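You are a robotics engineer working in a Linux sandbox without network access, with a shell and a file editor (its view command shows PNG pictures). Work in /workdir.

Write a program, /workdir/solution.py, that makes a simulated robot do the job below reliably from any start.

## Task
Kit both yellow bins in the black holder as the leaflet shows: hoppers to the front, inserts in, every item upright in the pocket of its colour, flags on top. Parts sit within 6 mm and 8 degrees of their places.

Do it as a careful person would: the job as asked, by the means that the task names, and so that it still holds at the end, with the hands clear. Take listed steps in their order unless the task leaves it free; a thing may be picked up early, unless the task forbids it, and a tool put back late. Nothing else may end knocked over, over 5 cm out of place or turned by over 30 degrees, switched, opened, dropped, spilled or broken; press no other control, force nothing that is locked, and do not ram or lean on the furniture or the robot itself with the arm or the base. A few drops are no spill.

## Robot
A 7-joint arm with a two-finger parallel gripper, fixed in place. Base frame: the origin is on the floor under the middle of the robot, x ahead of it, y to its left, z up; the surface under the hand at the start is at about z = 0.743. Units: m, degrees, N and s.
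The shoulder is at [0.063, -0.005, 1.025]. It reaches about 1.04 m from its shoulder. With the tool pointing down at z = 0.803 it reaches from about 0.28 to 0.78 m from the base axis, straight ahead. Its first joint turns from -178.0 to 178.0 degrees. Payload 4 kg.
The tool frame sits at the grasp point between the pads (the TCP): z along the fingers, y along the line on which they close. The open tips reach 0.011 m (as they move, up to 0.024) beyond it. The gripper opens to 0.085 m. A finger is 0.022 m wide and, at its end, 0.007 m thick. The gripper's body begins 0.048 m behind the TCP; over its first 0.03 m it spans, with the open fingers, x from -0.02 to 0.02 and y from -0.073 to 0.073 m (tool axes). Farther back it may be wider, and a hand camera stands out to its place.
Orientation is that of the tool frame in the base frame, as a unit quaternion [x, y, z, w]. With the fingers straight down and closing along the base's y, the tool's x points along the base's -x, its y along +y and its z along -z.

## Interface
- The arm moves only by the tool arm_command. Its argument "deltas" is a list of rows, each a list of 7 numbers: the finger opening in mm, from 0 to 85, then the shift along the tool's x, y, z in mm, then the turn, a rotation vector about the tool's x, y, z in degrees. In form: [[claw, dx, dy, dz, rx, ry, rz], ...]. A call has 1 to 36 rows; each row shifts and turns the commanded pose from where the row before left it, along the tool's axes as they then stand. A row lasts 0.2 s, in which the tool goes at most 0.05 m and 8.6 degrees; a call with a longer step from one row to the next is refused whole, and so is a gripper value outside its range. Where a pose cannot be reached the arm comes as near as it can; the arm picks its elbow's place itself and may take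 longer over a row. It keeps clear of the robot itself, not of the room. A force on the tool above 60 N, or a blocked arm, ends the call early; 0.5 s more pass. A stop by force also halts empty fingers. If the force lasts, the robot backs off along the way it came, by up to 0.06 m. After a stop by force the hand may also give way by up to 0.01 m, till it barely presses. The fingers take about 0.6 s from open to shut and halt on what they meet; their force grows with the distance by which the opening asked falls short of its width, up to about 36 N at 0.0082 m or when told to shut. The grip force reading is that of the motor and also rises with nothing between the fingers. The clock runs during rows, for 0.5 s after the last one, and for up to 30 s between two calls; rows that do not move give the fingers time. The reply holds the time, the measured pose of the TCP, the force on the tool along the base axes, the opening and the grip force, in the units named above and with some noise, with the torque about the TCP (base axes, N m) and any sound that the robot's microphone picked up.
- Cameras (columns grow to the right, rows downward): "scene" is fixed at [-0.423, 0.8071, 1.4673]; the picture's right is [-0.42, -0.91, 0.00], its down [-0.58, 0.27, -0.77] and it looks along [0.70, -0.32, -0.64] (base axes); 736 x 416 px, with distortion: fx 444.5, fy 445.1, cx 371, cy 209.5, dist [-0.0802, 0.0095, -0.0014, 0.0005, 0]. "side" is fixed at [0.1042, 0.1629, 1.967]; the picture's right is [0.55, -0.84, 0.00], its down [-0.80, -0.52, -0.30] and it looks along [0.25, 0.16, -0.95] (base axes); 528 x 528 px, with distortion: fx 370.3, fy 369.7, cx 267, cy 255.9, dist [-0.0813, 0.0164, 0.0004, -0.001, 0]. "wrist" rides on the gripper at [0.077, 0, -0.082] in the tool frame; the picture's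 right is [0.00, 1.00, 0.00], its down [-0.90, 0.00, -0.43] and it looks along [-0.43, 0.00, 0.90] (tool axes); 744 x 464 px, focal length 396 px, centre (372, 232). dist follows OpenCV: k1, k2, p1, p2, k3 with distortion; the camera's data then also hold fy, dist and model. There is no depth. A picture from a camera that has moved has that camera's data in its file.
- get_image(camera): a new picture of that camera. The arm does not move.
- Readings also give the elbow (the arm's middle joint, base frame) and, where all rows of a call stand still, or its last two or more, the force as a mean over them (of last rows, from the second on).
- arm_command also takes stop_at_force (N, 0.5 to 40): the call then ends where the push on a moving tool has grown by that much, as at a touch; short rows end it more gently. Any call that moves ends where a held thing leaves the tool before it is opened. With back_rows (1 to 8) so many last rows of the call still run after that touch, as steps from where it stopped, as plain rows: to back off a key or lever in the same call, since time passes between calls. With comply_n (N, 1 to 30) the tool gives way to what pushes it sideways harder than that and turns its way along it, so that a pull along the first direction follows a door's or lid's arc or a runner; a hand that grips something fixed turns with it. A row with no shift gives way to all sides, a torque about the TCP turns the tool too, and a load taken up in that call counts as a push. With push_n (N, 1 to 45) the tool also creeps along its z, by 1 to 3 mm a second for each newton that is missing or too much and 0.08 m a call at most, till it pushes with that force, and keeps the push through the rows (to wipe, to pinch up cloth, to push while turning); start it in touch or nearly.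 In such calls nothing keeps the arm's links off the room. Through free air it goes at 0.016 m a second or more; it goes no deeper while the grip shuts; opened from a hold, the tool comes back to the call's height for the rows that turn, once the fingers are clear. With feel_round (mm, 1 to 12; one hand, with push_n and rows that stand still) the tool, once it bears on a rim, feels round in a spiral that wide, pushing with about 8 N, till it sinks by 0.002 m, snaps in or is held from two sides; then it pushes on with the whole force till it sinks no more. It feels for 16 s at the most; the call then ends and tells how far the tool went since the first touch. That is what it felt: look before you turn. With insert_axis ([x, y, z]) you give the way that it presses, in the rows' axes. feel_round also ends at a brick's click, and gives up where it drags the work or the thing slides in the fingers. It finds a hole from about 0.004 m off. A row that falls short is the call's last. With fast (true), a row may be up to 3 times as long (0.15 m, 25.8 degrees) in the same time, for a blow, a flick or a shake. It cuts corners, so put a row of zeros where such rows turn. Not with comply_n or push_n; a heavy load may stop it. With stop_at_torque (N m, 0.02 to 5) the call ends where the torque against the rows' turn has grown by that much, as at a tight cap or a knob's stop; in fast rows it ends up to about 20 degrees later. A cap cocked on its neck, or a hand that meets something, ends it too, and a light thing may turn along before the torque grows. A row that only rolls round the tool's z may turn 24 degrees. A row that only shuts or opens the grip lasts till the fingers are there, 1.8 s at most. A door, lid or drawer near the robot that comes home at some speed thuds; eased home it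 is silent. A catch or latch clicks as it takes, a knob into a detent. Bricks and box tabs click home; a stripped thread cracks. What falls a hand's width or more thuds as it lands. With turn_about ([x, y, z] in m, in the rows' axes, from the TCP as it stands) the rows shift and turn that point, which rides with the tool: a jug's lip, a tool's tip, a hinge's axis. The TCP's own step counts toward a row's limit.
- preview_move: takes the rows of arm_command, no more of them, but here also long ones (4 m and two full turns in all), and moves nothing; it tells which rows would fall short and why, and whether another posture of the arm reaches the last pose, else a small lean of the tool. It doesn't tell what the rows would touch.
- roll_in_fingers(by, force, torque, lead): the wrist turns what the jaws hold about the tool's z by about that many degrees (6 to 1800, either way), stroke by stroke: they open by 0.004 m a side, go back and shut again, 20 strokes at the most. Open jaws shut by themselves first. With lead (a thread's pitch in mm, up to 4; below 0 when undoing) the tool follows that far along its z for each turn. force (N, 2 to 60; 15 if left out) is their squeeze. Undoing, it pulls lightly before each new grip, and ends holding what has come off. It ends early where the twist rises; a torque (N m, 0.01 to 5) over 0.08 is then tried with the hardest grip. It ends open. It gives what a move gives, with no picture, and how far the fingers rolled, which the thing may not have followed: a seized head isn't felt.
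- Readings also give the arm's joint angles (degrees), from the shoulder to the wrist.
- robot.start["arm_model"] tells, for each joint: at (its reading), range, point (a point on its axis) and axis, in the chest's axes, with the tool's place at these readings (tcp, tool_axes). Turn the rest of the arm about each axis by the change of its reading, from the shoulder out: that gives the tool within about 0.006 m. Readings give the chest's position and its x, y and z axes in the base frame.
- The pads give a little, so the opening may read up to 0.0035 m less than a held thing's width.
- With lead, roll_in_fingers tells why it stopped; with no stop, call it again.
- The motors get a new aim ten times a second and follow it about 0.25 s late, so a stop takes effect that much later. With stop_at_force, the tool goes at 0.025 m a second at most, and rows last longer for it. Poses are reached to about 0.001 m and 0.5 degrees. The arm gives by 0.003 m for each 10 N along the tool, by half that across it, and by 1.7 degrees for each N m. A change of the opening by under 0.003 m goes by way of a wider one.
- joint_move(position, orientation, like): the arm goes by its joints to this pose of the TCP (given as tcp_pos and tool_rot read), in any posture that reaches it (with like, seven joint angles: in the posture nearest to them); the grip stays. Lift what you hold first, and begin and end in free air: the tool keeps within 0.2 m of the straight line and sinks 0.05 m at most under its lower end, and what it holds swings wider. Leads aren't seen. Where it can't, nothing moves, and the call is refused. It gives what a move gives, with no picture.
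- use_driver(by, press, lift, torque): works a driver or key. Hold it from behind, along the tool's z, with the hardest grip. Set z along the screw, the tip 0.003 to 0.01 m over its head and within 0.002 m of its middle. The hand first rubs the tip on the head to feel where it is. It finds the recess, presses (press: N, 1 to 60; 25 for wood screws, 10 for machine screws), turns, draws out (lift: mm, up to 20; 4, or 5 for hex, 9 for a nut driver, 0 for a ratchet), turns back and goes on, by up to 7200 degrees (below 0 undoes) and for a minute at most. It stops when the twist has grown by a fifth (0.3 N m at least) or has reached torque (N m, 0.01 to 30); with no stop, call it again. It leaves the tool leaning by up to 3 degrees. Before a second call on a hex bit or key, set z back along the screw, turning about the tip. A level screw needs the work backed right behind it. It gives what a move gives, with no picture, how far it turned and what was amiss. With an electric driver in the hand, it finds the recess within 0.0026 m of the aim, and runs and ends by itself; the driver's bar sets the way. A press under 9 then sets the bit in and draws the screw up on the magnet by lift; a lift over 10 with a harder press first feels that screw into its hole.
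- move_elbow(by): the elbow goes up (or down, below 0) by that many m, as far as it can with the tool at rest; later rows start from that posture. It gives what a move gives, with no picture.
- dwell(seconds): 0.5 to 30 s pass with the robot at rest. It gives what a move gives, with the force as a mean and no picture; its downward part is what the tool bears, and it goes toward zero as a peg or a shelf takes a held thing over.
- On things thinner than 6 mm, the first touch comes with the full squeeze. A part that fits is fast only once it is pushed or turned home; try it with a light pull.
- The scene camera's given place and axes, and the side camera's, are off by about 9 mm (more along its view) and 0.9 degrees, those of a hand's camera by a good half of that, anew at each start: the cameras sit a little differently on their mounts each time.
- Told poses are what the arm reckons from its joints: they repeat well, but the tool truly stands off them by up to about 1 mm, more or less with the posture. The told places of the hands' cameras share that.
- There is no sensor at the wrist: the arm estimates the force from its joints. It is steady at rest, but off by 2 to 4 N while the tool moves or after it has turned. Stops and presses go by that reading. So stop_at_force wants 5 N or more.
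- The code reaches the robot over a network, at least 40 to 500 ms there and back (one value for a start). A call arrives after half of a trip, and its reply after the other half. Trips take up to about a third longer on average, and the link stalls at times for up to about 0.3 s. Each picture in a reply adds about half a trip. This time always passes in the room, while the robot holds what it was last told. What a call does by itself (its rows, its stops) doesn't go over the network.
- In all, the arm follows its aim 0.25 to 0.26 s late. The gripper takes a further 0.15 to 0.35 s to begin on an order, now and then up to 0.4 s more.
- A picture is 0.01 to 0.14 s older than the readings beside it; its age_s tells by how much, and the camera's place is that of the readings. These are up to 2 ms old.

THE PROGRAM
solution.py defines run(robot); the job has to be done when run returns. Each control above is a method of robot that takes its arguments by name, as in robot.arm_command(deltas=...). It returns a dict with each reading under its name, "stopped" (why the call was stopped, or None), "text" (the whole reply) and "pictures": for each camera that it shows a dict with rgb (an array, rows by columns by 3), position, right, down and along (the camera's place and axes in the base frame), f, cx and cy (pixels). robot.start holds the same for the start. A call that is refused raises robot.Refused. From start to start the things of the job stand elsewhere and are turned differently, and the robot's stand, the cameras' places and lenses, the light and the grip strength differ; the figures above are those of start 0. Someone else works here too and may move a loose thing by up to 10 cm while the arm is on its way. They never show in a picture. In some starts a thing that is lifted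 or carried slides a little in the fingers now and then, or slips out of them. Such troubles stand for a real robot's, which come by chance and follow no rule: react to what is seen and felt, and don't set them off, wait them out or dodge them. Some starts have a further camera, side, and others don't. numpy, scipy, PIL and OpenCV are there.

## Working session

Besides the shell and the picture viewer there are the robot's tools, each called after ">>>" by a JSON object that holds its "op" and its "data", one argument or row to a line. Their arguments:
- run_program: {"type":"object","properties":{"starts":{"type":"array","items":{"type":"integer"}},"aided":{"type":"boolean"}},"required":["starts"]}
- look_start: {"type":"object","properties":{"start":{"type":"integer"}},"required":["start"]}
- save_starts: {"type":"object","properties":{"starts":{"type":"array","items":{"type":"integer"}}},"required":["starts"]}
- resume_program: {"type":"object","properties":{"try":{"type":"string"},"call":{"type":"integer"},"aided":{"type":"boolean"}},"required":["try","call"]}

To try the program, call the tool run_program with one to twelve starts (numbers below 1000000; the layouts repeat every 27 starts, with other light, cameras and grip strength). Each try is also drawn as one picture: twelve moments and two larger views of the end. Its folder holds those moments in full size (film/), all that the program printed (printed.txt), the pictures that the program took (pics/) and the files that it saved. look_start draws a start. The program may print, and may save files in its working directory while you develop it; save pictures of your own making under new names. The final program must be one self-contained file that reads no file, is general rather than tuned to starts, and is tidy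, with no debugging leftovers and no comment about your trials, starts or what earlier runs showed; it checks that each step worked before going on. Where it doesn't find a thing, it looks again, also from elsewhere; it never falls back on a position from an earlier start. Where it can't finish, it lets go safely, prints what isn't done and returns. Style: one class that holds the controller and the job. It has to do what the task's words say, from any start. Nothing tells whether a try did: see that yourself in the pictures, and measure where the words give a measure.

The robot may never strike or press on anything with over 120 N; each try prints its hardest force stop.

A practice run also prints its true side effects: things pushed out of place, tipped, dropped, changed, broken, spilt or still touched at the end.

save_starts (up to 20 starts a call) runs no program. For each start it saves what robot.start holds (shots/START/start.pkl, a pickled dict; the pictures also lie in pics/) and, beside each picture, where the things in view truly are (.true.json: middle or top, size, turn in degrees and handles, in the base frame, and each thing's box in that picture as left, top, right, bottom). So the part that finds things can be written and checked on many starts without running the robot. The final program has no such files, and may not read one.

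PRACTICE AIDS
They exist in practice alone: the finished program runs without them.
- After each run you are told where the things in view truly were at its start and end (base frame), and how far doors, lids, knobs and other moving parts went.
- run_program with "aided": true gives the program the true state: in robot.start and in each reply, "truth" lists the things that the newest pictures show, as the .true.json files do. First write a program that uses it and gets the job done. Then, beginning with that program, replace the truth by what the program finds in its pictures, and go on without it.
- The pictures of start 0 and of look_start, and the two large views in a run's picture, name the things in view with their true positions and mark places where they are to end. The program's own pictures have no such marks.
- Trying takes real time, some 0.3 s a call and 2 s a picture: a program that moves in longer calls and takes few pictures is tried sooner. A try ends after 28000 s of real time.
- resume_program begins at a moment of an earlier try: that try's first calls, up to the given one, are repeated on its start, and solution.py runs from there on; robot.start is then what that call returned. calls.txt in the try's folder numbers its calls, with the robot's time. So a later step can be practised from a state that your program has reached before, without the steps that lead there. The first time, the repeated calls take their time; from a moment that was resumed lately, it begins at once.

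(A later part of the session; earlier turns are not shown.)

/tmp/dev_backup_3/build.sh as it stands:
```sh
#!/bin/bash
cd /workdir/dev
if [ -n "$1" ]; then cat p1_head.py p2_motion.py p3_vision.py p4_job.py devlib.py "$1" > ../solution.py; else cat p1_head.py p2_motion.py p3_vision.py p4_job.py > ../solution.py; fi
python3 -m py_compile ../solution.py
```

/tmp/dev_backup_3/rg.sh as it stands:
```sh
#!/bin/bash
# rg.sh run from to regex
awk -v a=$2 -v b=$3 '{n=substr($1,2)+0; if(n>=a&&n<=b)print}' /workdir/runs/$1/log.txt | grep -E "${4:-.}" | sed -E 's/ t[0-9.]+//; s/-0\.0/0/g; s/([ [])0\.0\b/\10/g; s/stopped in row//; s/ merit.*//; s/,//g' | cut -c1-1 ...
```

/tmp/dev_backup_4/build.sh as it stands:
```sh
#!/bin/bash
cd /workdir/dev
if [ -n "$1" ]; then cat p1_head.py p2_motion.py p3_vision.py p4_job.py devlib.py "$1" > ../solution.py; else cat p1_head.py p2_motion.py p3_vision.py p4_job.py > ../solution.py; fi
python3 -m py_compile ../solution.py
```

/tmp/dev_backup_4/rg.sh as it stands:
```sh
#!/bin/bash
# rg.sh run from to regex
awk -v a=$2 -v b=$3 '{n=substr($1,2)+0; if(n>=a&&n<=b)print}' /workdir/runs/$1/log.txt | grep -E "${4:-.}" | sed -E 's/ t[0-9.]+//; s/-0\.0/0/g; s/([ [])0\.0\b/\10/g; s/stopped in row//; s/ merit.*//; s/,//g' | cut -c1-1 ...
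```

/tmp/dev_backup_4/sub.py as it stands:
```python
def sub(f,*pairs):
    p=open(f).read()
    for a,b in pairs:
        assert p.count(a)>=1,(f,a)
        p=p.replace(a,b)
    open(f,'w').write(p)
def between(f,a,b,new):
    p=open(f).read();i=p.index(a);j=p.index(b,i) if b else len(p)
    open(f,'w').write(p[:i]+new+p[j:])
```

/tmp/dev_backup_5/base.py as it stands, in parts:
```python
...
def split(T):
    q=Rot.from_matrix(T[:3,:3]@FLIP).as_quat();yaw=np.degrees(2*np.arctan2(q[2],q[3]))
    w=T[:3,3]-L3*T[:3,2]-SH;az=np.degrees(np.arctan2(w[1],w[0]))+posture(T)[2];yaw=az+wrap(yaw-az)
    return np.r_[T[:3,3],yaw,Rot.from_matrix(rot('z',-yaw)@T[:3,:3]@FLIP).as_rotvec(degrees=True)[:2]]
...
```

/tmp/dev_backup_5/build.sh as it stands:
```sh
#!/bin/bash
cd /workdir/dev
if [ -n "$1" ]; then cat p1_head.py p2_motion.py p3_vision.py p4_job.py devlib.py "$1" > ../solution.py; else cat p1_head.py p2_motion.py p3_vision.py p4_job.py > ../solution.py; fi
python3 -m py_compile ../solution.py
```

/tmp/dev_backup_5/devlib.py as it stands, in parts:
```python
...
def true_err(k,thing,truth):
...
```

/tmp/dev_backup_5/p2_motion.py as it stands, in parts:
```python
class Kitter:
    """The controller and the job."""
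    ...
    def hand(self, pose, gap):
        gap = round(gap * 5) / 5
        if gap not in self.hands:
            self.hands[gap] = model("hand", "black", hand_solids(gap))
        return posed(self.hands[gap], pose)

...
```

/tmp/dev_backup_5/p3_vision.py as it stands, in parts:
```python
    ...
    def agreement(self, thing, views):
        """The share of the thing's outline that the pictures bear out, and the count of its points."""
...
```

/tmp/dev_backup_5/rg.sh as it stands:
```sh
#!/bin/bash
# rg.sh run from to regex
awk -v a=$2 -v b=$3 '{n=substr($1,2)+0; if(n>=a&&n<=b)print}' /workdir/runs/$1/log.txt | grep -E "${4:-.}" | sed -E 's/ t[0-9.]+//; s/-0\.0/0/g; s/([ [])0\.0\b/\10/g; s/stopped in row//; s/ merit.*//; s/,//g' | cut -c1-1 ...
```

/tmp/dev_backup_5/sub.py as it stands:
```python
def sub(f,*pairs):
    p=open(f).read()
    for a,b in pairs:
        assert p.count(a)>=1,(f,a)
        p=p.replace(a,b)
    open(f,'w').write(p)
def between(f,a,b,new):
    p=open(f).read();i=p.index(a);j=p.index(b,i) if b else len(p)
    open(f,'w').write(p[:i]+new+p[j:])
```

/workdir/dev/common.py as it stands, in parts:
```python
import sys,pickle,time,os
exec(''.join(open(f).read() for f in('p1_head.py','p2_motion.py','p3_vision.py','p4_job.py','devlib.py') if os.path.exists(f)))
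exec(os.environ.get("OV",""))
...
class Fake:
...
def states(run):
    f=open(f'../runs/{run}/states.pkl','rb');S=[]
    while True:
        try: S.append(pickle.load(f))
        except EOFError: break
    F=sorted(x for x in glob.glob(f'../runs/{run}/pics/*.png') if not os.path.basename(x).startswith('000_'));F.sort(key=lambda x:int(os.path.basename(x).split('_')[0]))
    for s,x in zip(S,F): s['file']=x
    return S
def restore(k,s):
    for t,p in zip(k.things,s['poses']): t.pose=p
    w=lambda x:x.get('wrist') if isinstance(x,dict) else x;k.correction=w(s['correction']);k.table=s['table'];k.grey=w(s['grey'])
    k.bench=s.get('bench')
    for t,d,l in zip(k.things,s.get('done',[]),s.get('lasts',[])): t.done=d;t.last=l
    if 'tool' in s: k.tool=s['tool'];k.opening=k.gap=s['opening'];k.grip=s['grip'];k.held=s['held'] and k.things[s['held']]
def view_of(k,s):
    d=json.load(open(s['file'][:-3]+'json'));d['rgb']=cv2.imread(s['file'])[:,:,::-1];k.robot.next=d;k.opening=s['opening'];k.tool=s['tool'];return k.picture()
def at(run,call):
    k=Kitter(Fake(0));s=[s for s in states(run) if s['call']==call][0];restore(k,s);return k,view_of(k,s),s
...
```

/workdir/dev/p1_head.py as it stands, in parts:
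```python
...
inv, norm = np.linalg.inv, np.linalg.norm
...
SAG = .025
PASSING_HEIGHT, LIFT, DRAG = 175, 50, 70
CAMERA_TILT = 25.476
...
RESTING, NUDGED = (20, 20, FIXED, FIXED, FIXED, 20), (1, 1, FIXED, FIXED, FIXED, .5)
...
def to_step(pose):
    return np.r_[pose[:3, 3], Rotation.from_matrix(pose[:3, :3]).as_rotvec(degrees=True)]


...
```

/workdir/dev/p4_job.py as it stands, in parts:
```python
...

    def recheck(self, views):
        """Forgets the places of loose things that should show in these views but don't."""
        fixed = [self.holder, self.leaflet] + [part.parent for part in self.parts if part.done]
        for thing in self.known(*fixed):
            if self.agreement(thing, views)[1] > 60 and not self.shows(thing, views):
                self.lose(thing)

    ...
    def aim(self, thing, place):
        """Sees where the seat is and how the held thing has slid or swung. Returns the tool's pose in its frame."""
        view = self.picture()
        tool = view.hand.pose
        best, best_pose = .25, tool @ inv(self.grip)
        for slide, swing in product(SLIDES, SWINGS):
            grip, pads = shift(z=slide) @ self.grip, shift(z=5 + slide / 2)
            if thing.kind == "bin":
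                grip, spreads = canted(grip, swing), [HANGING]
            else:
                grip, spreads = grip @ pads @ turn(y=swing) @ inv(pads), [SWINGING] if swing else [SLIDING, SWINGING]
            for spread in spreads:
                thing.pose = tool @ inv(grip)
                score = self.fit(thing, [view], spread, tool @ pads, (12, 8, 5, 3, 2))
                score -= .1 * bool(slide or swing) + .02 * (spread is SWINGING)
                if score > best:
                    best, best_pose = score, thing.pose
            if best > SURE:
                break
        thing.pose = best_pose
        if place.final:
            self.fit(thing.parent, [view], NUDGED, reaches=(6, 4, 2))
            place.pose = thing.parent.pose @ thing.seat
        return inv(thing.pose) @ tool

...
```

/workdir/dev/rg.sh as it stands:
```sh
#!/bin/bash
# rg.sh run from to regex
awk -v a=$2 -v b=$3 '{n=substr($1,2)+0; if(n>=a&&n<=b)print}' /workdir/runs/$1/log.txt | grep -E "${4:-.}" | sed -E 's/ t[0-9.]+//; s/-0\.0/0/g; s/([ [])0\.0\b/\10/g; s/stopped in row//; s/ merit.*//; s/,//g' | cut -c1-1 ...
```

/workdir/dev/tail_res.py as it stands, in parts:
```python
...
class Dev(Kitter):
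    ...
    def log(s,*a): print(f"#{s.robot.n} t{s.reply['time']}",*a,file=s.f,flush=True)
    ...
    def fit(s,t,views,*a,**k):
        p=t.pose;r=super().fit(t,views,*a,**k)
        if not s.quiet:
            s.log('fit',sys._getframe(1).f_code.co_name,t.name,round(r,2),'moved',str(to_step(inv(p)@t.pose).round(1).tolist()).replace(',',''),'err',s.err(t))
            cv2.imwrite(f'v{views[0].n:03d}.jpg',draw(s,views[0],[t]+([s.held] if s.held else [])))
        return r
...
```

View /workdir/dev/m.png

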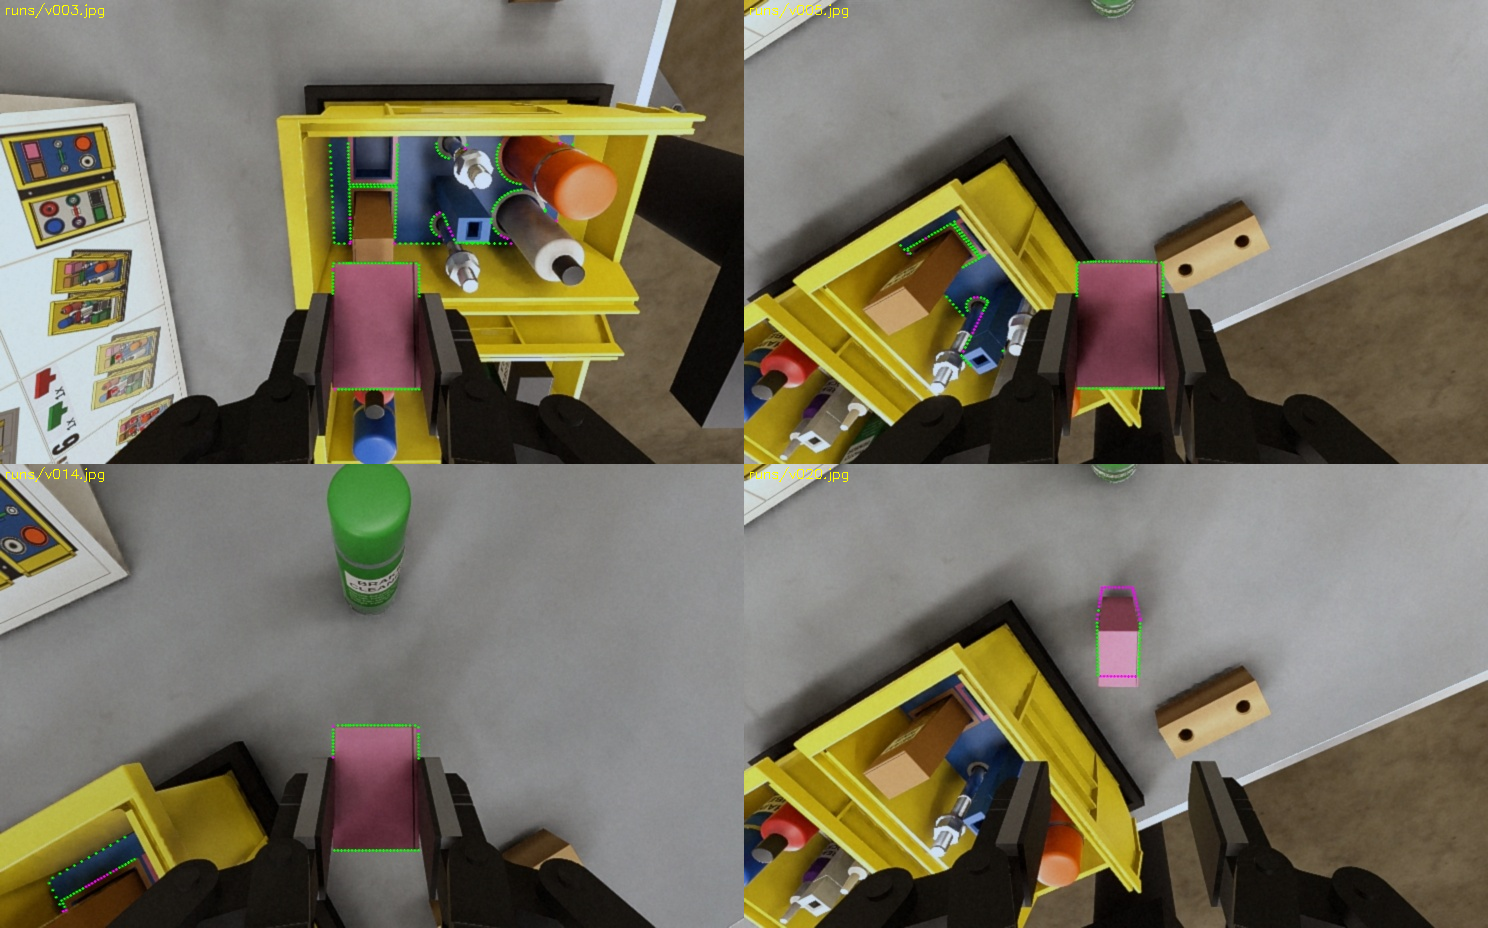

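```bash
cd /workdir/dev; sed -i 's/PASSING_HEIGHT, LIFT, DRAG = 175/PASSING_HEIGHT, LIFT, DRAG = 180/' p1_head.py; ./rg.sh 024_start23 510 545 'aim|lower False'; cat > t30.py <<'E'
from common import *
def test(k,V,truth,T):
    for t in T:
        p=t.pose;print(t.name,true_err(k,t,truth),np.round(k.agreement(t,V),2))
        for sp,re in((NUDGED,(6,4,2)),(NUDGED,(12,8,5,3,2)),(RESTING,(10,6,3,2)),(RESTING,(14,10,6,3,2))):
            t.pose=p;r=k.fit(t,V,sp,reaches=re);print('   ',sp[0],re,round(r,2),true_err(k,t,truth))
        t.pose=p
for c in(517,519):
    k,v,s=at('024_start23',c);test(k,[v],s['truth'],k.inserts[:1])
S=[s for s in states('025_start23') if 54<s['call']<=62];restore(k,S[0]);V=[view_of(k,s) for s in S];test(k,V,S[1]['truth'],k.bins+k.inserts)
E
python3 t30.py
```

```text
#517 aim purple bottle 0.94 moved [-1.2 0.2 0.2 0.1 0 0] err [-0.4 -0.5 0.1 0 0.2 0]
#519 aim purple bottle 0.92 moved [-1.1 0 0.1 0 0 0] err [-0.1 -1.0 0.4 0 0.1 0]
#521 move lower False  6: force [0.4 -0.1 27.8 0.2 -0.2 0] F [0.4 -1.5 -0.3] 16.0
#524 aim purple bottle 0.93 moved [-0.8 -1.1 -0.3 -0.6 0 0] err [-0.6 -0.9 -0.4 0 0.9 2.0]
#526 aim purple bottle 0.93 moved [-1.0 -0.7 0.2 -0.3 0 0] err [0.2 0.1 0.1 0 0.7 1.0]
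#528 move lower False  6: force [0.4 -0.1 27.3 0 0.3 0] F [-1.3 1.1 0.5] 16.0
#531 aim purple bottle 0.94 moved [2.2 -1.5 -0.1 -0.8 -1.8 0] err [-0.1 -0.9 -0.1 0 1.7 2.0]
#533 aim purple bottle 0.91 moved [-1.0 -0.9 0.2 -0.4 0 0] err [-0.2 0.7 -0.4 0 1.5 1.0]
white insert [0.2, -5.8, 0.2, 0.6, 0.0, 0.0] [  0.18 126.  ]
    1 (6, 4, 2) 0.21 [0.1, -5.6, 0.2, 0.6, 0.0, 0.0]
    1 (12, 8, 5, 3, 2) 0.2 [0.1, -5.6, 0.2, 0.6, 0.0, 0.0]
    20 (10, 6, 3, 2) 0.52 [-0.2, -0.3, 0.2, 0.2, 0.0, 0.0]
    20 (14, 10, 6, 3, 2) 0.52 [-0.1, -0.3, 0.2, 0.2, 0.0, 0.0]
white insert [0.1, -5.6, 0.2, 0.6, 0.0, 0.0] [ 0.13 98.  ]
    1 (6, 4, 2) 0.16 [-0.1, -5.6, 0.2, 0.7, 0.0, 0.0]
    1 (12, 8, 5, 3, 2) 0.16 [-0.1, -5.5, 0.2, 0.7, 0.0, 0.0]
    20 (10, 6, 3, 2) 0.46 [-0.1, -0.4, 0.2, 0.3, 0.0, 0.0]
    20 (14, 10, 6, 3, 2) 0.46 [-0.1, -0.4, 0.2, 0.2, 0.0, 0.0]
yellow bin [-0.2, -4.6, 0.3, -0.2, 0.0, 0.0] [  0.44 925.  ]
    1 (6, 4, 2) 0.8 [0.5, -0.7, 0.3, 0.3, 0.0, 0.0]
    1 (12, 8, 5, 3, 2) 0.79 [0.5, -0.6, 0.3, 0.3, 0.0, 0.0]
    20 (10, 6, 3, 2) 0.8 [0.5, -0.5, 0.3, 0.3, 0.0, 0.0]
    20 (14, 10, 6, 3, 2) 0.8 [0.5, -0.5, 0.3, 0.3, 0.0, 0.0]
yellow bin [0.4, 4.6, 0.3, -0.1, 0.0, 0.0] [  0.46 881.  ]
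    1 (6, 4, 2) 0.69 [-0.1, 2.6, 0.3, -0.2, 0.0, 0.0]
    1 (12, 8, 5, 3, 2) 0.66 [-0.0, 1.2, 0.3, -0.6, 0.0, 0.0]
    20 (10, 6, 3, 2) 0.83 [-0.3, -0.3, 0.3, 0.0, 0.0, 0.0]
    20 (14, 10, 6, 3, 2) 0.83 [-0.3, -0.3, 0.3, 0.0, 0.0, 0.0]
white insert [1.1, -8.5, 0.2, 0.4, 0.0, 0.0] [  0.19 664.  ]
    1 (6, 4, 2) 0.22 [0.3, -8.0, 0.2, 0.5, 0.0, 0.0]
    1 (12, 8, 5, 3, 2) 0.22 [0.3, -7.9, 0.2, 0.4, 0.0, 0.0]
    20 (10, 6, 3, 2) 0.61 [0.0, 0.2, 0.2, 0.2, 0.0, 0.0]
    20 (14, 10, 6, 3, 2) 0.61 [0.0, 0.2, 0.2, 0.2, 0.0, 0.0]
blue insert [-0.2, -0.4, 0.2, -0.4, 0.0, 0.0] [  0.77 351.  ]
    1 (6, 4, 2) 0.78 [-0.0, -0.2, 0.2, -0.4, 0.0, 0.0]
    1 (12, 8, 5, 3, 2) 0.78 [-0.0, -0.2, 0.2, -0.4, 0.0, 0.0]
    20 (10, 6, 3, 2) 0.77 [0.0, -0.1, 0.2, -0.4, 0.0, 0.0]
    20 (14, 10, 6, 3, 2) 0.78 [0.0, -0.1, 0.2, -0.4, 0.0, 0.0]
```

```bash
cd /workdir/dev; python3 - <<'E'
from sub import *
sub('p4_job.py',
('''    def recheck(self, views):
        """Forgets the places of loose things that should show in these views but don't."""
''','''    def follow(self, thing, views):
        """Measures anew where a thing sits in its play, and takes along the items and flags that are in it."""
        before = thing.pose
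        score, shifted = self.fit(thing, views), thing.pose
        thing.pose = before
        if score > self.fit(thing, views, NUDGED, reaches=(6, 4, 2)) + .12:
            thing.pose = shifted
        for part in self.items + self.flags:
            if part.parent is thing and part.done:
                part.pose = thing.pose @ inv(before) @ part.pose

    def recheck(self, views):
        """Forgets the places of loose things that should show in these views but don't."""
        for thing in self.bins + self.inserts:
            if thing.done and views:
                self.follow(thing, views)
'''),
("            self.fit(thing.parent, [view], NUDGED, reaches=(6, 4, 2))\n","            self.follow(thing.parent, [view])\n"))
E
cat > t31.py <<'E'
# follow() over logged aim views: how often the wide fit wins, and its errors
from common import *
import re
n=0
for run in sys.argv[1:]:
    k=Kitter(Fake(0));S={s['call']:s for s in states(run)}
    for l in open(f'../runs/{run}/log.txt'):
        if ' aim ' in l:
            c=int(l.split()[0][1:]);s=S[c];restore(k,s);v=view_of(k,s);t=k.held
            if not t: continue
            t.pose=v.hand.pose@inv(k.grip);P=t.parent
            if P.pose is None: continue
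            b=P.pose;k.fit(P,[v],NUDGED,reaches=(6,4,2));a=P.pose;e0=true_err(k,P,s['truth']);P.pose=b;k.follow(P,[v]);n+=1
            if norm(a-P.pose)>1e-6: print(run,c,t.name,e0,true_err(k,P,s['truth']),to_step(inv(a)@P.pose).round(1))
print(n)
E
OMP_NUM_THREADS=1 python3 t31.py 024_start19 024_start22 024_start24 024_start42 024_start44 023_start25 023_start26 020_start14 020_start16 020_start38
```

```text
408
```

```bash
cd /workdir/dev; ./build.sh tail_log.py
```

```text
(no output)
```

>>> {"op": "run_program", "data": {
  "starts": [54,55,56,57,58,59,60,61],
  "aided": true
}}

```text
start 54: the program ran to its end; ended at 911 s after 407 calls; force stops 0; side effects: none; picture: runs/026_start54/film.png
truly, at the start (base frame, m): pocket insert middle [0.238, 0.609, 0.802], turned 45.0 degrees; kit bin middle [0.047, 0.734, 0.803], turned -57.0 degrees; chain spray can middle [0.242, 0.449, 0.804], turned 40.0 degrees; grease cartridge middle [0.517, 0.137, 0.806], turned -124.0 degrees; threadlocker bottle middle [0.647, -0.013, 0.801], turned -17.0 degrees; oil bottle middle [0.157, 0.454, 0.801], turned -65.0 degrees; sensor carton middle [0.667, 0.036, 0.799], turned 137.0 degrees; fuse carton middle [0.382, 0.753, 0.799], turned -31.0 degrees; kit flag middle [0.349, 0.646, 0.767], turned -45.0 degrees; pocket insert middle [0.697, 0.172, 0.802], turned 47.0 degrees; kit bin middle [0.873, 0.032, 0.803], turned -55.0 degrees; safety pin carton middle [0.7, -0.122, 0.799], turned -104.0 degrees; shim carton middle [0.204, 0.505, 0.799], turned -48.0 degrees; floor anchor middle [0.486, 0.085, 0.811], turned -48.0 degrees; floor anchor middle [0.527, 0.041, 0.811], turned -45.0 degrees; resin cartridge middle [0.179, 0.366, 0.806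], turned -41.0 degrees
truly, at the end (base frame, m): pocket insert middle [0.354, 0.408, 0.812], turned -45.0 degrees; kit bin middle [0.346, 0.399, 0.809], turned 135.0 degrees; chain spray can middle [0.382, 0.475, 0.818], turned 31.0 degrees; grease cartridge middle [0.421, 0.436, 0.82], turned -94.0 degrees; threadlocker bottle middle [0.328, 0.434, 0.815], turned 89.0 degrees; oil bottle middle [0.381, 0.383, 0.815], turned -11.0 degrees; sensor carton middle [0.288, 0.382, 0.813], turned -45.0 degrees; fuse carton middle [0.327, 0.342, 0.813], turned 135.0 degrees; kit flag middle [0.355, 0.408, 0.88], turned -45.0 degrees; pocket insert middle [0.475, 0.285, 0.812], turned -45.0 degrees; kit bin middle [0.468, 0.276, 0.809], turned 135.0 degrees; safety pin carton middle [0.504, 0.351, 0.813], turned 135.0 degrees; shim carton middle [0.541, 0.312, 0.813], turned 134.0 degrees; floor anchor middle [0.502, 0.259, 0.819], turned -105.0 degrees; floor anchor middle [0.45, 0.312, 0.819], turned -98.0 degrees; resin cartridge middle [0.409, 0.259, 0.82], turned -101.0 degrees
Both kits are complete.

start 55: the program ran to its end; ended at 979 s after 409 calls; force stops 0; side effects: none; picture: runs/026_start55/film.png
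truly, at the start (base frame, m): pocket insert middle [0.547, 0.196, 0.802], turned -3.0 degrees; kit bin middle [0.564, 0.456, 0.803], turned 85.0 degrees; chain spray can middle [0.437, 0.118, 0.804], turned -158.0 degrees; grease cartridge middle [0.435, -0.331, 0.806], turned -110.0 degrees; threadlocker bottle middle [0.414, -0.461, 0.801], turned -87.0 degrees; oil bottle middle [0.368, 0.19, 0.801], turned -89.0 degrees; sensor carton middle [0.657, -0.259, 0.799], turned 31.0 degrees; fuse carton middle [0.442, 0.203, 0.799], turned -144.0 degrees; kit flag middle [0.673, 0.169, 0.767], turned -117.0 degrees; pocket insert middle [0.539, -0.428, 0.802], turned -3.0 degrees; kit bin middle [0.489, -0.671, 0.803], turned 98.0 degrees; safety pin carton middle [0.382, -0.516, 0.799], turned -75.0 degrees; shim carton middle [0.361, 0.241, 0.799], turned 143.0 degrees; floor anchor middle [0.373, -0.321, 0.811], turned -99.0 degrees; floor anchor middle [0.365, -0.381, 0.811], turned -96.0 degrees; resin cartridge middle [0.359, 0.137, 0.806], turned 15.0 degrees
truly, at the end (base frame, m): pocket insert middle [0.487, -0.011, 0.812], turned -90.0 degrees; kit bin middle [0.476, -0.013, 0.809], turned 90.0 degrees; chain spray can middle [0.553, 0.017, 0.818], turned -115.0 degrees; grease cartridge middle [0.553, -0.038, 0.82], turned -164.0 degrees; threadlocker bottle middle [0.487, 0.027, 0.815], turned 79.0 degrees; oil bottle middle [0.488, -0.047, 0.815], turned 116.0 degrees; sensor carton middle [0.421, 0.018, 0.813], turned 90.0 degrees; fuse carton middle [0.422, -0.038, 0.813], turned 90.0 degrees; kit flag middle [0.488, -0.01, 0.88], turned 91.0 degrees; pocket insert middle [0.487, -0.185, 0.812], turned -91.0 degrees; kit bin middle [0.475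, -0.186, 0.809], turned 89.0 degrees; safety pin carton middle [0.555, -0.157, 0.813], turned -91.0 degrees; shim carton middle [0.554, -0.214, 0.813], turned 90.0 degrees; floor anchor middle [0.487, -0.148, 0.819], turned -147.0 degrees; floor anchor middle [0.487, -0.222, 0.819], turned -133.0 degrees; resin cartridge middle [0.422, -0.156, 0.82], turned -106.0 degrees
orange can: slipped out of the fingers
Both kits are complete.

start 56: the program ran to its end; ended at 851 s after 426 calls; force stops 0; side effects: none; picture: runs/026_start56/film.png
truly, at the start (base frame, m): pocket insert middle [0.309, 0.467, 0.802], turned 45.0 degrees; kit bin middle [0.097, 0.611, 0.803], turned 122.0 degrees; chain spray can middle [0.64, 0.385, 0.804], turned -109.0 degrees; grease cartridge middle [0.577, 0.314, 0.806], turned 100.0 degrees; threadlocker bottle middle [0.663, -0.143, 0.801], turned -60.0 degrees; oil bottle middle [0.197, 0.331, 0.801], turned -44.0 degrees; sensor carton middle [0.629, -0.004, 0.799], turned -48.0 degrees; fuse carton middle [0.301, 0.31, 0.799], turned -170.0 degrees; kit flag middle [0.447, 0.561, 0.767], turned -23.0 degrees; pocket insert middle [0.736, 0.028, 0.802], turned 40.0 degrees; kit bin middle [0.878, -0.171, 0.803], turned 151.0 degrees; safety pin carton middle [0.718, -0.129, 0.799], turned -43.0 degrees; shim carton middle [0.264, 0.377, 0.799], turned 54.0 degrees; floor anchor middle [0.563, -0.038, 0.811], turned -54.0 degrees; floor anchor middle [0.599, -0.085, 0.811], turned -51.0 degrees; resin cartridge middle [0.233, 0.252, 0.806], turned 10.0 degrees
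truly, at the end (base frame, m): pocket insert middle [0.423, 0.263, 0.812], turned -44.0 degrees; kit bin middle [0.415, 0.255, 0.809], turned 136.0 degrees; chain spray can middle [0.449, 0.329, 0.818], turned 168.0 degrees; grease cartridge middle [0.489, 0.291, 0.82], turned 30.0 degrees; threadlocker bottle middle [0.396, 0.289, 0.815], turned -106.0 degrees; oil bottle middle [0.449, 0.236, 0.815], turned -149.0 degrees; sensor carton middle [0.356, 0.235, 0.813], turned -44.0 degrees; fuse carton middle [0.396, 0.195, 0.813], turned 136.0 degrees; kit flag middle [0.422, 0.263, 0.88], turned -45.0 degrees; pocket insert middle [0.546, 0.139, 0.812], turned -45.0 degrees; kit bin middle [0.539, 0.134, 0.809], turned 135.0 degrees; safety pin carton middle [0.572, 0.205, 0.813], turned -45.0 degrees; shim carton middle [0.612, 0.166, 0.813], turned -44.0 degrees; floor anchor middle [0.52, 0.164, 0.819], turned -93.0 degrees; floor anchor middle [0.572, 0.112, 0.819], turned -91.0 degrees; resin cartridge middle [0.48, 0.112, 0.82], turned -52.0 degrees
yellow bin: not where it was
Both kits are complete.

start 57: the program ran to its end; ended at 848 s after 410 calls; force stops 0; side effects: none; picture: runs/026_start57/film.png
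truly, at the start (base frame, m): pocket insert middle [0.238, 0.609, 0.802], turned 45.0 degrees; kit bin middle [0.103, 0.789, 0.803], turned 126.0 degrees; chain spray can middle [0.215, 0.49, 0.804], turned 51.0 degrees; grease cartridge middle [0.487, 0.134, 0.806], turned -118.0 degrees; threadlocker bottle middle [0.569, -0.013, 0.801], turned -38.0 degrees; oil bottle middle [0.15, 0.478, 0.801], turned -67.0 degrees; sensor carton middle [0.625, 0.386, 0.799], turned 0.0 degrees; fuse carton middle [0.245, 0.294, 0.799], turned 145.0 degrees; kit flag middle [0.368, 0.69, 0.767], turned -65.0 degrees; pocket insert middle [0.673, 0.163, 0.802], turned 41.0 degrees; kit bin middle [0.865, 0.02, 0.803], turned 136.0 degrees; safety pin carton middle [0.665, -0.025, 0.799], turned -62.0 degrees; shim carton middle [0.056, 0.504, 0.799], turned -6.0 degrees; floor anchor middle [0.563, 0.105, 0.811], turned -38.0 degrees; floor anchor middle [0.611, 0.069, 0.811], turned -35.0 degrees; resin cartridge middle [0.188, 0.421, 0.806], turned 117.0 degrees
truly, at the end (base frame, m): pocket insert middle [0.352, 0.404, 0.812], turned -45.0 degrees; kit bin middle [0.345, 0.397, 0.809], turned 135.0 degrees; chain spray can middle [0.379, 0.471, 0.818], turned 116.0 degrees; grease cartridge middle [0.418, 0.431, 0.82], turned 43.0 degrees; threadlocker bottle middle [0.326, 0.431, 0.815], turned 100.0 degrees; oil bottle middle [0.378, 0.378, 0.815], turned 1.0 degrees; sensor carton middle [0.285, 0.378, 0.813], turned 135.0 degrees; fuse carton middle [0.325, 0.337, 0.813], turned -45.0 degrees; kit flag middle [0.352, 0.405, 0.88], turned -45.0 degrees; pocket insert middle [0.475, 0.283, 0.812], turned -45.0 degrees; kit bin middle [0.467, 0.275, 0.809], turned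 134.0 degrees; safety pin carton middle [0.502, 0.349, 0.813], turned -46.0 degrees; shim carton middle [0.541, 0.309, 0.813], turned 134.0 degrees; floor anchor middle [0.501, 0.256, 0.819], turned -99.0 degrees; floor anchor middle [0.449, 0.309, 0.819], turned -87.0 degrees; resin cartridge middle [0.408, 0.256, 0.82], turned -39.0 degrees
Both kits are complete.

start 58: the program ran to its end; ended at 890 s after 434 calls; force stops 0; side effects: none; picture: runs/026_start58/film.png
truly, at the start (base frame, m): pocket insert middle [0.167, 0.609, 0.802], turned 45.0 degrees; kit bin middle [-0.016, 0.736, 0.803], turned 127.0 degrees; chain spray can middle [0.149, 0.468, 0.804], turned 165.0 degrees; grease cartridge middle [0.615, 0.37, 0.806], turned -68.0 degrees; threadlocker bottle middle [0.494, 0.01, 0.801], turned -51.0 degrees; oil bottle middle [0.018, 0.495, 0.801], turned -36.0 degrees; sensor carton middle [0.504, 0.112, 0.799], turned -30.0 degrees; fuse carton middle [0.39, 0.497, 0.799], turned -39.0 degrees; kit flag middle [0.297, 0.688, 0.767], turned -45.0 degrees; pocket insert middle [0.634, 0.156, 0.802], turned 52.0 degrees; kit bin middle [0.755, -0.037, 0.803], turned 147.0 degrees; safety pin carton middle [0.616, 0.028, 0.799], turned -60.0 degrees; shim carton middle [0.088, 0.535, 0.799], turned -18.0 degrees; floor anchor middle [0.411, 0.104, 0.811], turned -55.0 degrees; floor anchor middle [0.447, 0.056, 0.811], turned -52.0 degrees; resin cartridge middle [0.112, 0.354, 0.806], turned -118.0 degrees
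truly, at the end (base frame, m): pocket insert middle [0.285, 0.408, 0.812], turned -45.0 degrees; kit bin middle [0.276, 0.399, 0.809], turned 135.0 degrees; chain spray can middle [0.312, 0.474, 0.818], turned -148.0 degrees; grease cartridge middle [0.352, 0.435, 0.82], turned 35.0 degrees; threadlocker bottle middle [0.259, 0.433, 0.815], turned 89.0 degrees; oil bottle middle [0.312, 0.382, 0.815], turned 14.0 degrees; sensor carton middle [0.219, 0.381, 0.813], turned 135.0 degrees; fuse carton middle [0.258, 0.343, 0.813], turned -45.0 degrees; kit flag middle [0.286, 0.408, 0.88], turned -45.0 degrees; pocket insert middle [0.408, 0.285, 0.812], turned -45.0 degrees; kit bin middle [0.399, 0.276, 0.809], turned 135.0 degrees; safety pin carton middle [0.435, 0.352, 0.813], turned -44.0 degrees; shim carton middle [0.475, 0.313, 0.813], turned 135.0 degrees; floor anchor middle [0.435, 0.259, 0.819], turned -117.0 degrees; floor anchor middle [0.382, 0.312, 0.819], turned -108.0 degrees; resin cartridge middle [0.342, 0.259, 0.82], turned 88.0 degrees
Both kits are complete.

start 59: the program ran to its end; ended at 2727 s after 782 calls; force stops 0; side effects: none; picture: runs/026_start59/film.png
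truly, at the start (base frame, m): pocket insert middle [0.296, 0.481, 0.802], turned 45.0 degrees; kit bin middle [0.08, 0.606, 0.803], turned 149.0 degrees; chain spray can middle [0.321, 0.308, 0.804], turned -95.0 degrees; grease cartridge middle [0.576, 0.028, 0.806], turned 161.0 degrees; threadlocker bottle middle [0.689, -0.069, 0.801], turned -46.0 degrees; oil bottle middle [0.176, 0.321, 0.801], turned -44.0 degrees; sensor carton middle [0.642, -0.039, 0.799], turned -44.0 degrees; fuse carton middle [0.174, 0.395, 0.799], turned -26.0 degrees; kit flag middle [0.415, 0.507, 0.767], turned -42.0 degrees; pocket insert middle [0.77, -0.009, 0.802], turned 49.0 degrees; kit bin middle [0.948, -0.13, 0.803], turned -46.0 degrees; safety pin carton middle [0.72, -0.107, 0.799], turned -128.0 degrees; shim carton middle [0.252, 0.339, 0.799], turned -59.0 degrees; floor anchor middle [0.549, -0.048, 0.811], turned -52.0 degrees; floor anchor middle [0.587, -0.094, 0.811], turned -49.0 degrees; resin cartridge middle [0.216, 0.272, 0.806], turned -146.0 degrees
truly, at the end (base frame, m): pocket insert middle [0.424, 0.264, 0.812], turned -45.0 degrees; kit bin middle [0.417, 0.256, 0.809], turned 135.0 degrees; chain spray can middle [0.451, 0.33, 0.818], turned 90.0 degrees; grease cartridge middle [0.49, 0.29, 0.82], turned 165.0 degrees; threadlocker bottle middle [0.398, 0.29, 0.815], turned -73.0 degrees; oil bottle middle [0.45, 0.237, 0.815], turned -167.0 degrees; sensor carton middle [0.357, 0.236, 0.813], turned -45.0 degrees; fuse carton middle [0.397, 0.196, 0.813], turned 135.0 degrees; kit flag middle [0.423, 0.264, 0.88], turned 135.0 degrees; pocket insert middle [0.77, -0.009, 0.802], turned 49.0 degrees; kit bin middle [0.551, 0.145, 0.815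], turned 135.0 degrees; safety pin carton middle [0.72, -0.107, 0.799], turned -128.0 degrees; shim carton middle [0.252, 0.339, 0.799], turned -59.0 degrees; floor anchor middle [0.549, -0.048, 0.811], turned -52.0 degrees; floor anchor middle [0.587, -0.094, 0.811], turned -49.0 degrees; resin cartridge middle [0.216, 0.272, 0.806], turned -146.0 degrees
yellow bin: not where it was
yellow bin: not where it was
yellow bin: not where it was
yellow bin: not where it was
yellow bin: not where it was
yellow bin: not where it was
yellow bin: not where it was
yellow bin: not where it was
yellow bin: not where it was
yellow bin: not where it was
yellow bin: not where it was
yellow bin: not where it was
yellow bin: not where it was
yellow bin: not where it was
yellow bin: not where it was
yellow bin: not where it was
yellow bin: not where it was
yellow bin: not where it was
yellow bin: not where it was
yellow bin: not where it was
yellow bin: not where it was
yellow bin: not where it was
Not done: yellow bin, blue insert, steel anchor, steel anchor, white cartridge, orange can, brown carton, pink carton, green flag

start 60: the program ran to its end; ended at 1035 s after 431 calls; force stops 0; side effects: none; picture: runs/026_start60/film.png
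truly, at the start (base frame, m): pocket insert middle [0.202, 0.644, 0.802], turned 45.0 degrees; kit bin middle [0.052, 0.835, 0.803], turned 118.0 degrees; chain spray can middle [0.184, 0.498, 0.804], turned -178.0 degrees; grease cartridge middle [0.275, 0.262, 0.806], turned 142.0 degrees; threadlocker bottle middle [0.552, 0.025, 0.801], turned -71.0 degrees; oil bottle middle [0.103, 0.501, 0.801], turned -53.0 degrees; sensor carton middle [0.582, 0.135, 0.799], turned -51.0 degrees; fuse carton middle [0.341, 0.767, 0.799], turned -65.0 degrees; kit flag middle [0.315, 0.682, 0.767], turned -46.0 degrees; pocket insert middle [0.644, 0.203, 0.802], turned 45.0 degrees; kit bin middle [0.811, 0.047, 0.803], turned -30.0 degrees; safety pin carton middle [0.597, 0.07, 0.799], turned 35.0 degrees; shim carton middle [0.119, 0.565, 0.799], turned -22.0 degrees; floor anchor middle [0.49, 0.143, 0.811], turned -60.0 degrees; floor anchor middle [0.521, 0.091, 0.811], turned -57.0 degrees; resin cartridge middle [0.381, 0.623, 0.806], turned 92.0 degrees
truly, at the end (base frame, m): pocket insert middle [0.322, 0.442, 0.812], turned -45.0 degrees; kit bin middle [0.313, 0.433, 0.809], turned 135.0 degrees; chain spray can middle [0.349, 0.509, 0.818], turned -116.0 degrees; grease cartridge middle [0.389, 0.469, 0.82], turned -144.0 degrees; threadlocker bottle middle [0.297, 0.467, 0.815], turned 58.0 degrees; oil bottle middle [0.349, 0.415, 0.815], turned -10.0 degrees; sensor carton middle [0.256, 0.415, 0.813], turned 135.0 degrees; fuse carton middle [0.295, 0.377, 0.813], turned 135.0 degrees; kit flag middle [0.323, 0.442, 0.88], turned -45.0 degrees; pocket insert middle [0.446, 0.318, 0.812], turned -45.0 degrees; kit bin middle [0.436, 0.309, 0.809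], turned 135.0 degrees; safety pin carton middle [0.474, 0.384, 0.813], turned -45.0 degrees; shim carton middle [0.513, 0.345, 0.813], turned 135.0 degrees; floor anchor middle [0.42, 0.344, 0.819], turned -123.0 degrees; floor anchor middle [0.472, 0.292, 0.819], turned -122.0 degrees; resin cartridge middle [0.38, 0.291, 0.82], turned -8.0 degrees
Both kits are complete.

start 61: the program ran to its end; ended at 1210 s after 525 calls; force stops 0; side effects: none; picture: runs/026_start61/film.png
truly, at the start (base frame, m): pocket insert middle [0.278, 0.566, 0.802], turned 47.0 degrees; kit bin middle [0.075, 0.724, 0.803], turned -54.0 degrees; chain spray can middle [0.465, 0.498, 0.804], turned 5.0 degrees; grease cartridge middle [0.577, 0.127, 0.806], turned 30.0 degrees; threadlocker bottle middle [0.673, 0.031, 0.801], turned -47.0 degrees; oil bottle middle [0.182, 0.403, 0.801], turned -17.0 degrees; sensor carton middle [0.629, 0.064, 0.799], turned 56.0 degrees; fuse carton middle [0.073, 0.521, 0.799], turned -124.0 degrees; kit flag middle [0.426, 0.619, 0.767], turned -74.0 degrees; pocket insert middle [0.719, 0.146, 0.802], turned 50.0 degrees; kit bin middle [0.892, -0.01, 0.803], turned 150.0 degrees; safety pin carton middle [0.714, 0.337, 0.799], turned 3.0 degrees; shim carton middle [0.11, 0.453, 0.799], turned 39.0 degrees; floor anchor middle [0.517, 0.078, 0.811], turned -54.0 degrees; floor anchor middle [0.553, 0.03, 0.811], turned -51.0 degrees; resin cartridge middle [0.212, 0.317, 0.806], turned 62.0 degrees
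truly, at the end (base frame, m): pocket insert middle [0.388, 0.369, 0.812], turned -45.0 degrees; kit bin middle [0.38, 0.361, 0.809], turned 135.0 degrees; chain spray can middle [0.415, 0.435, 0.818], turned 86.0 degrees; grease cartridge middle [0.454, 0.395, 0.82], turned -12.0 degrees; threadlocker bottle middle [0.363, 0.394, 0.815], turned 85.0 degrees; oil bottle middle [0.414, 0.342, 0.815], turned -143.0 degrees; sensor carton middle [0.322, 0.34, 0.813], turned 135.0 degrees; fuse carton middle [0.362, 0.301, 0.813], turned 135.0 degrees; kit flag middle [0.388, 0.368, 0.88], turned -45.0 degrees; pocket insert middle [0.513, 0.247, 0.812], turned -45.0 degrees; kit bin middle [0.504, 0.24, 0.809], turned 135.0 degrees; safety pin carton middle [0.539, 0.314, 0.813], turned -45.0 degrees; shim carton middle [0.579, 0.272, 0.813], turned -45.0 degrees; floor anchor middle [0.487, 0.273, 0.819], turned -108.0 degrees; floor anchor middle [0.539, 0.22, 0.819], turned -104.0 degrees; resin cartridge middle [0.446, 0.22, 0.82], turned -4.0 degrees
yellow bin: slipped out of the fingers
yellow bin: slipped out of the fingers
black carton: slipped out of the fingers
steel anchor: not where it was
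white cartridge: slipped out of the fingers
orange can: slipped out of the fingers
Both kits are complete.
```

```bash
cd /workdir/dev; ./rg.sh 026_start59 20 135 'PICK|aim|lower|SAY|LOSE|SOUND|SURVEY|fit (confirm|shows|locate) yellow|find yellow' | head -70
```

```text
#24 find yellow bin 0.63 [-1.4 -0.9 0.3 -0.1 0 0]
#24 find yellow bin 0.62 [-0.6 -1.4 0.3 0.3 0 0]
#24 SURVEY [ 1.08 -3.85 -1.73 08 06 -0.23] 740.2 missing [] real 132
#24 PICK yellow bin tilt 0 at [ 66. -12.] w 11 depth 0 cant 0 z 119 lean 0 final True
#27 fit confirm yellow bin 0.84 moved [0.3 -0.1 0 0 0 0.1] err [-1.1 -1.1 0.4 -0.1 0 0]
#29 fit confirm yellow bin 0.76 moved [-0.1 0.6 0 0 0 -0.1] err [-0.9 -0.6 0.4 -0.2 0 0]
#31 fit confirm yellow bin 0.75 moved [0.2 -0.5 0 0 0 0] err [-1.0 -1.1 0.4 -0.2 0 0]
#36 aim yellow bin 0.74 moved [-0.2 1.0 0.5 0.4 0.3 -0.2] err [-1.6 -0.8 0.1 -0.2 1.4 1.0]
#37 move lower True  [-0.9 0.8 -0.2 -0.4 0 0.2] F [1.5 0.9 -1.7] 11.2
#38 aim yellow bin 0.71 moved [0 1.0 0.4 0.4 0.2 -0.2] err [-1.2 -1.4 -0.1 -0.2 0.6 1.0]
#39 move lower True  [-0.1 -0.6 -0.5 0 -0.1 -0.2] F [-1.2 -0.8 -3.2] 11.2
#40 move lower True  [1.0 0.4 2.1 0.3 0.2 -0.2] F [-0.3 0.2 4.3] 11.2
#44 fit shows yellow bin 0.75 moved [-0.2 0.6 0 0 0 0.2] err [-1.1 -1.4 0.4 0.2 0 0]
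#44 PICK yellow bin tilt 30 at [ -0. 115.] w 14.5 depth 0 cant 0 z 120 lean 0 final True
#47 fit confirm yellow bin 0.6 moved [0.3 -0.5 0 0 0 0] err [-0.5 -0.7 0.4 0.3 0 0]
#49 fit confirm yellow bin 0.53 moved [0.1 0.5 0 0 0 0] err [-1.0 -1.0 0.4 0.2 0 0]
#51 fit confirm yellow bin 0.53 moved [0.3 -0.1 0 0 0 0] err [-1.1 -0.7 0.4 0.2 0 0]
#57 aim yellow bin 0.45 moved [-1.2 0.2 0 0.1 0.2 -0.3] err [0 -0.5 0.9 -0.3 3.1 3.0]
#58 move lower True  [0.9 -1.1 -0.2 0 -0.2 0.2] F [1.8 1.0 -3.1] 14.4
#59 aim yellow bin 0.76 moved [1.5 -48.9 80.8 -35.3 -0.2 0.4] err [-6.7 -8.7 77.1 0.5 35.6 0]
#62 aim yellow bin 0.42 moved [-1.0 0.5 -0.3 0.3 0.2 -0.2] err [0 -1.2 0.9 -0.1 2.8 3.0]
#63 move lower True  [-0.6 0.7 0.6 -0.1 -0.1 0.1] F [0.2 0.4 -1.3] 14.4
#64 aim yellow bin 0.57 moved [-1.0 0.7 -0.4 0.3 0.2 -0.1] err [-0.6 -0.3 0.5 0 0.2 0]
#65 move lower True  [1.0 0 0.1 -0.1 -0.1 0.1] F [-0.3 0.2 -0.8] 14.4
#66 move lower True  [-0.3 0.1 2.4 0.3 0.1 -0.1] F [-0.6 -0.9 1.8] 14.4
#70 fit shows yellow bin 0.08 moved [0 -0.2 0 0 0 0] err [5.1 4.5 0.4 2.7 0 0]
#70 LOSE put yellow bin [5.1 4.5 0.4 2.7 0 0]
#79 fit shows yellow bin 0.64 moved [0 0 0 0 0 0] err [-0.6 -1.3 0.4 0.3 0 0]
#79 fit locate yellow bin 0.48 moved [0.2 -4.1 0 0 0 -2.2] err [2.1 1.6 0.4 0.5 0 0]
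#79 fit shows yellow bin 0.78 moved [0 -3.6 0 0 0 0] err [-0.4 -1.0 0.4 0.5 0 0]
#79 find yellow bin 0.72 [-0.4 -1.0 0.4 0.5 0 0]
#79 PICK yellow bin tilt 0 at [ 66. -12.] w 11 depth 0 cant 0 z 119 lean 0 final True
#82 fit confirm yellow bin 0.66 moved [0 -0.2 0 0 0 -0.1] err [-0.6 -1.1 0.4 0.4 0 0]
#84 fit confirm yellow bin 0.66 moved [0.1 0.4 0 0 0 0] err [-0.2 -0.9 0.4 0.4 0 0]
#86 fit confirm yellow bin 0.5 moved [0 0 0 0 0 0] err [-0.2 -0.9 0.4 0.4 0 0]
#91 aim yellow bin 0.59 moved [-0.3 0.6 0.5 0.2 0.3 -0.2] err [-1.4 -1.2 -0.3 -0.4 1.3 1.0]
#92 move lower True  [0.4 0.1 0.1 -0.1 0 0.3] F [-1.2 -0.6 -1.4] 11.2
#93 aim yellow bin 0.55 moved [0.1 0.5 0.3 0.2 0.2 -0.2] err [-0.9 -0.6 0.3 -0.4 0.3 0]
#94 move lower True  [0.5 0.1 0 0.1 0 -0.3] F [0.8 0.1 -1.6] 11.2
#95 move lower False  [1.6 0.2 7.3 0 1.1 0.4] F [-1.9 -1.4 9.8] 11.2
#99 fit shows yellow bin 0.13 moved [0.1 0 0 0 0 0.2] err [-7.5 -6.5 -5.6 -1.8 0 3.0]
#99 LOSE put yellow bin [-7.5 -6.5 -5.6 -1.8 0 3.0]
#108 fit shows yellow bin 0.67 moved [0 0 0 0 0 0] err [-0.6 -0.9 0.4 0.3 0 0]
#108 fit locate yellow bin 0.44 moved [1.3 5.1 0 0 0 1.4] err [-2.9 -4.1 -5.6 -0.3 0 3.0]
#108 find yellow bin None 
#108 find yellow bin 0.68 [-1.4 -1.2 0.5 0.3 3.3 3.0]
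#108 PICK yellow bin tilt 0 at [ 66. -12.] w 11 depth 0 cant 0 z 119 lean 3 final True
#111 fit confirm yellow bin 0.49 moved [0.5 1.0 -0.1 0 0 0] err [-0.4 -0.8 0.5 0.2 3.3 3.0]
#113 fit confirm yellow bin 0.7 moved [-0.2 0.3 0 0 0 -0.1] err [-0.3 -0.4 0.5 0.2 3.3 3.0]
#115 fit confirm yellow bin 0.63 moved [0.1 -3.8 0.2 0 0 0] err [-2.9 -3.3 0.5 0.2 3.3 3.0]
#120 aim yellow bin 0.59 moved [0.3 2.7 0.2 1.0 0 -0.2] err [-1.6 -2.4 1.1 -0.3 2.1 1.0]
#121 move lower True  [-0.2 -0.1 -0.6 -0.1 0 0.3] F [1.4 0.2 -1.8] 11.2
#122 aim yellow bin 0.59 moved [0.4 2.7 0 0.8 -0.1 -0.4] err [-1.9 -1.8 0.7 -0.4 0.4 1.0]
#123 move lower True  [0.4 0.1 0.3 0 0 -0.2] F [0.6 0.5 -3.0] 11.2
#124 move lower False  9: force [-0.8 -1.5 12.6 0.1 0.3 -0.3] F [-1.6 -1.7 -0.5] 11.5
#127 aim yellow bin 0.56 moved [0.6 4.6 0.2 1.9 -0.1 -0.1] err [-2.3 -1.8 0.2 -0.5 2.2 2.0]
#128 move lower True  [-0.7 0.2 0.3 -0.1 0.2 -0.1] F [-1.0 0.6 -1.8] 11.2
#129 aim yellow bin 0.6 moved [0.5 4.8 0.1 1.8 -0.1 -0.4] err [-1.6 -1.4 0.8 -0.2 0.1 1.0]
#130 move lower True  [-0.3 0.1 -0.2 0 0.2 -0.1] F [-0.3 0.3 -2.5] 11.2
#131 move lower False  9: force [-0.3 -3.7 10.6 0.4 0.8 0] F [-1.2 -0.1 -0.2] 11.5
#134 aim yellow bin 0.49 moved [-0.8 2.0 0.9 0.9 0.6 -0.2] err [-4.0 -3.6 1.6 0 1.4 2.0]
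#135 move lower True  [-0.4 0.5 -0.4 -0.3 0 0.1] F [-0.2 -1.5 -2.1] 11.2
```

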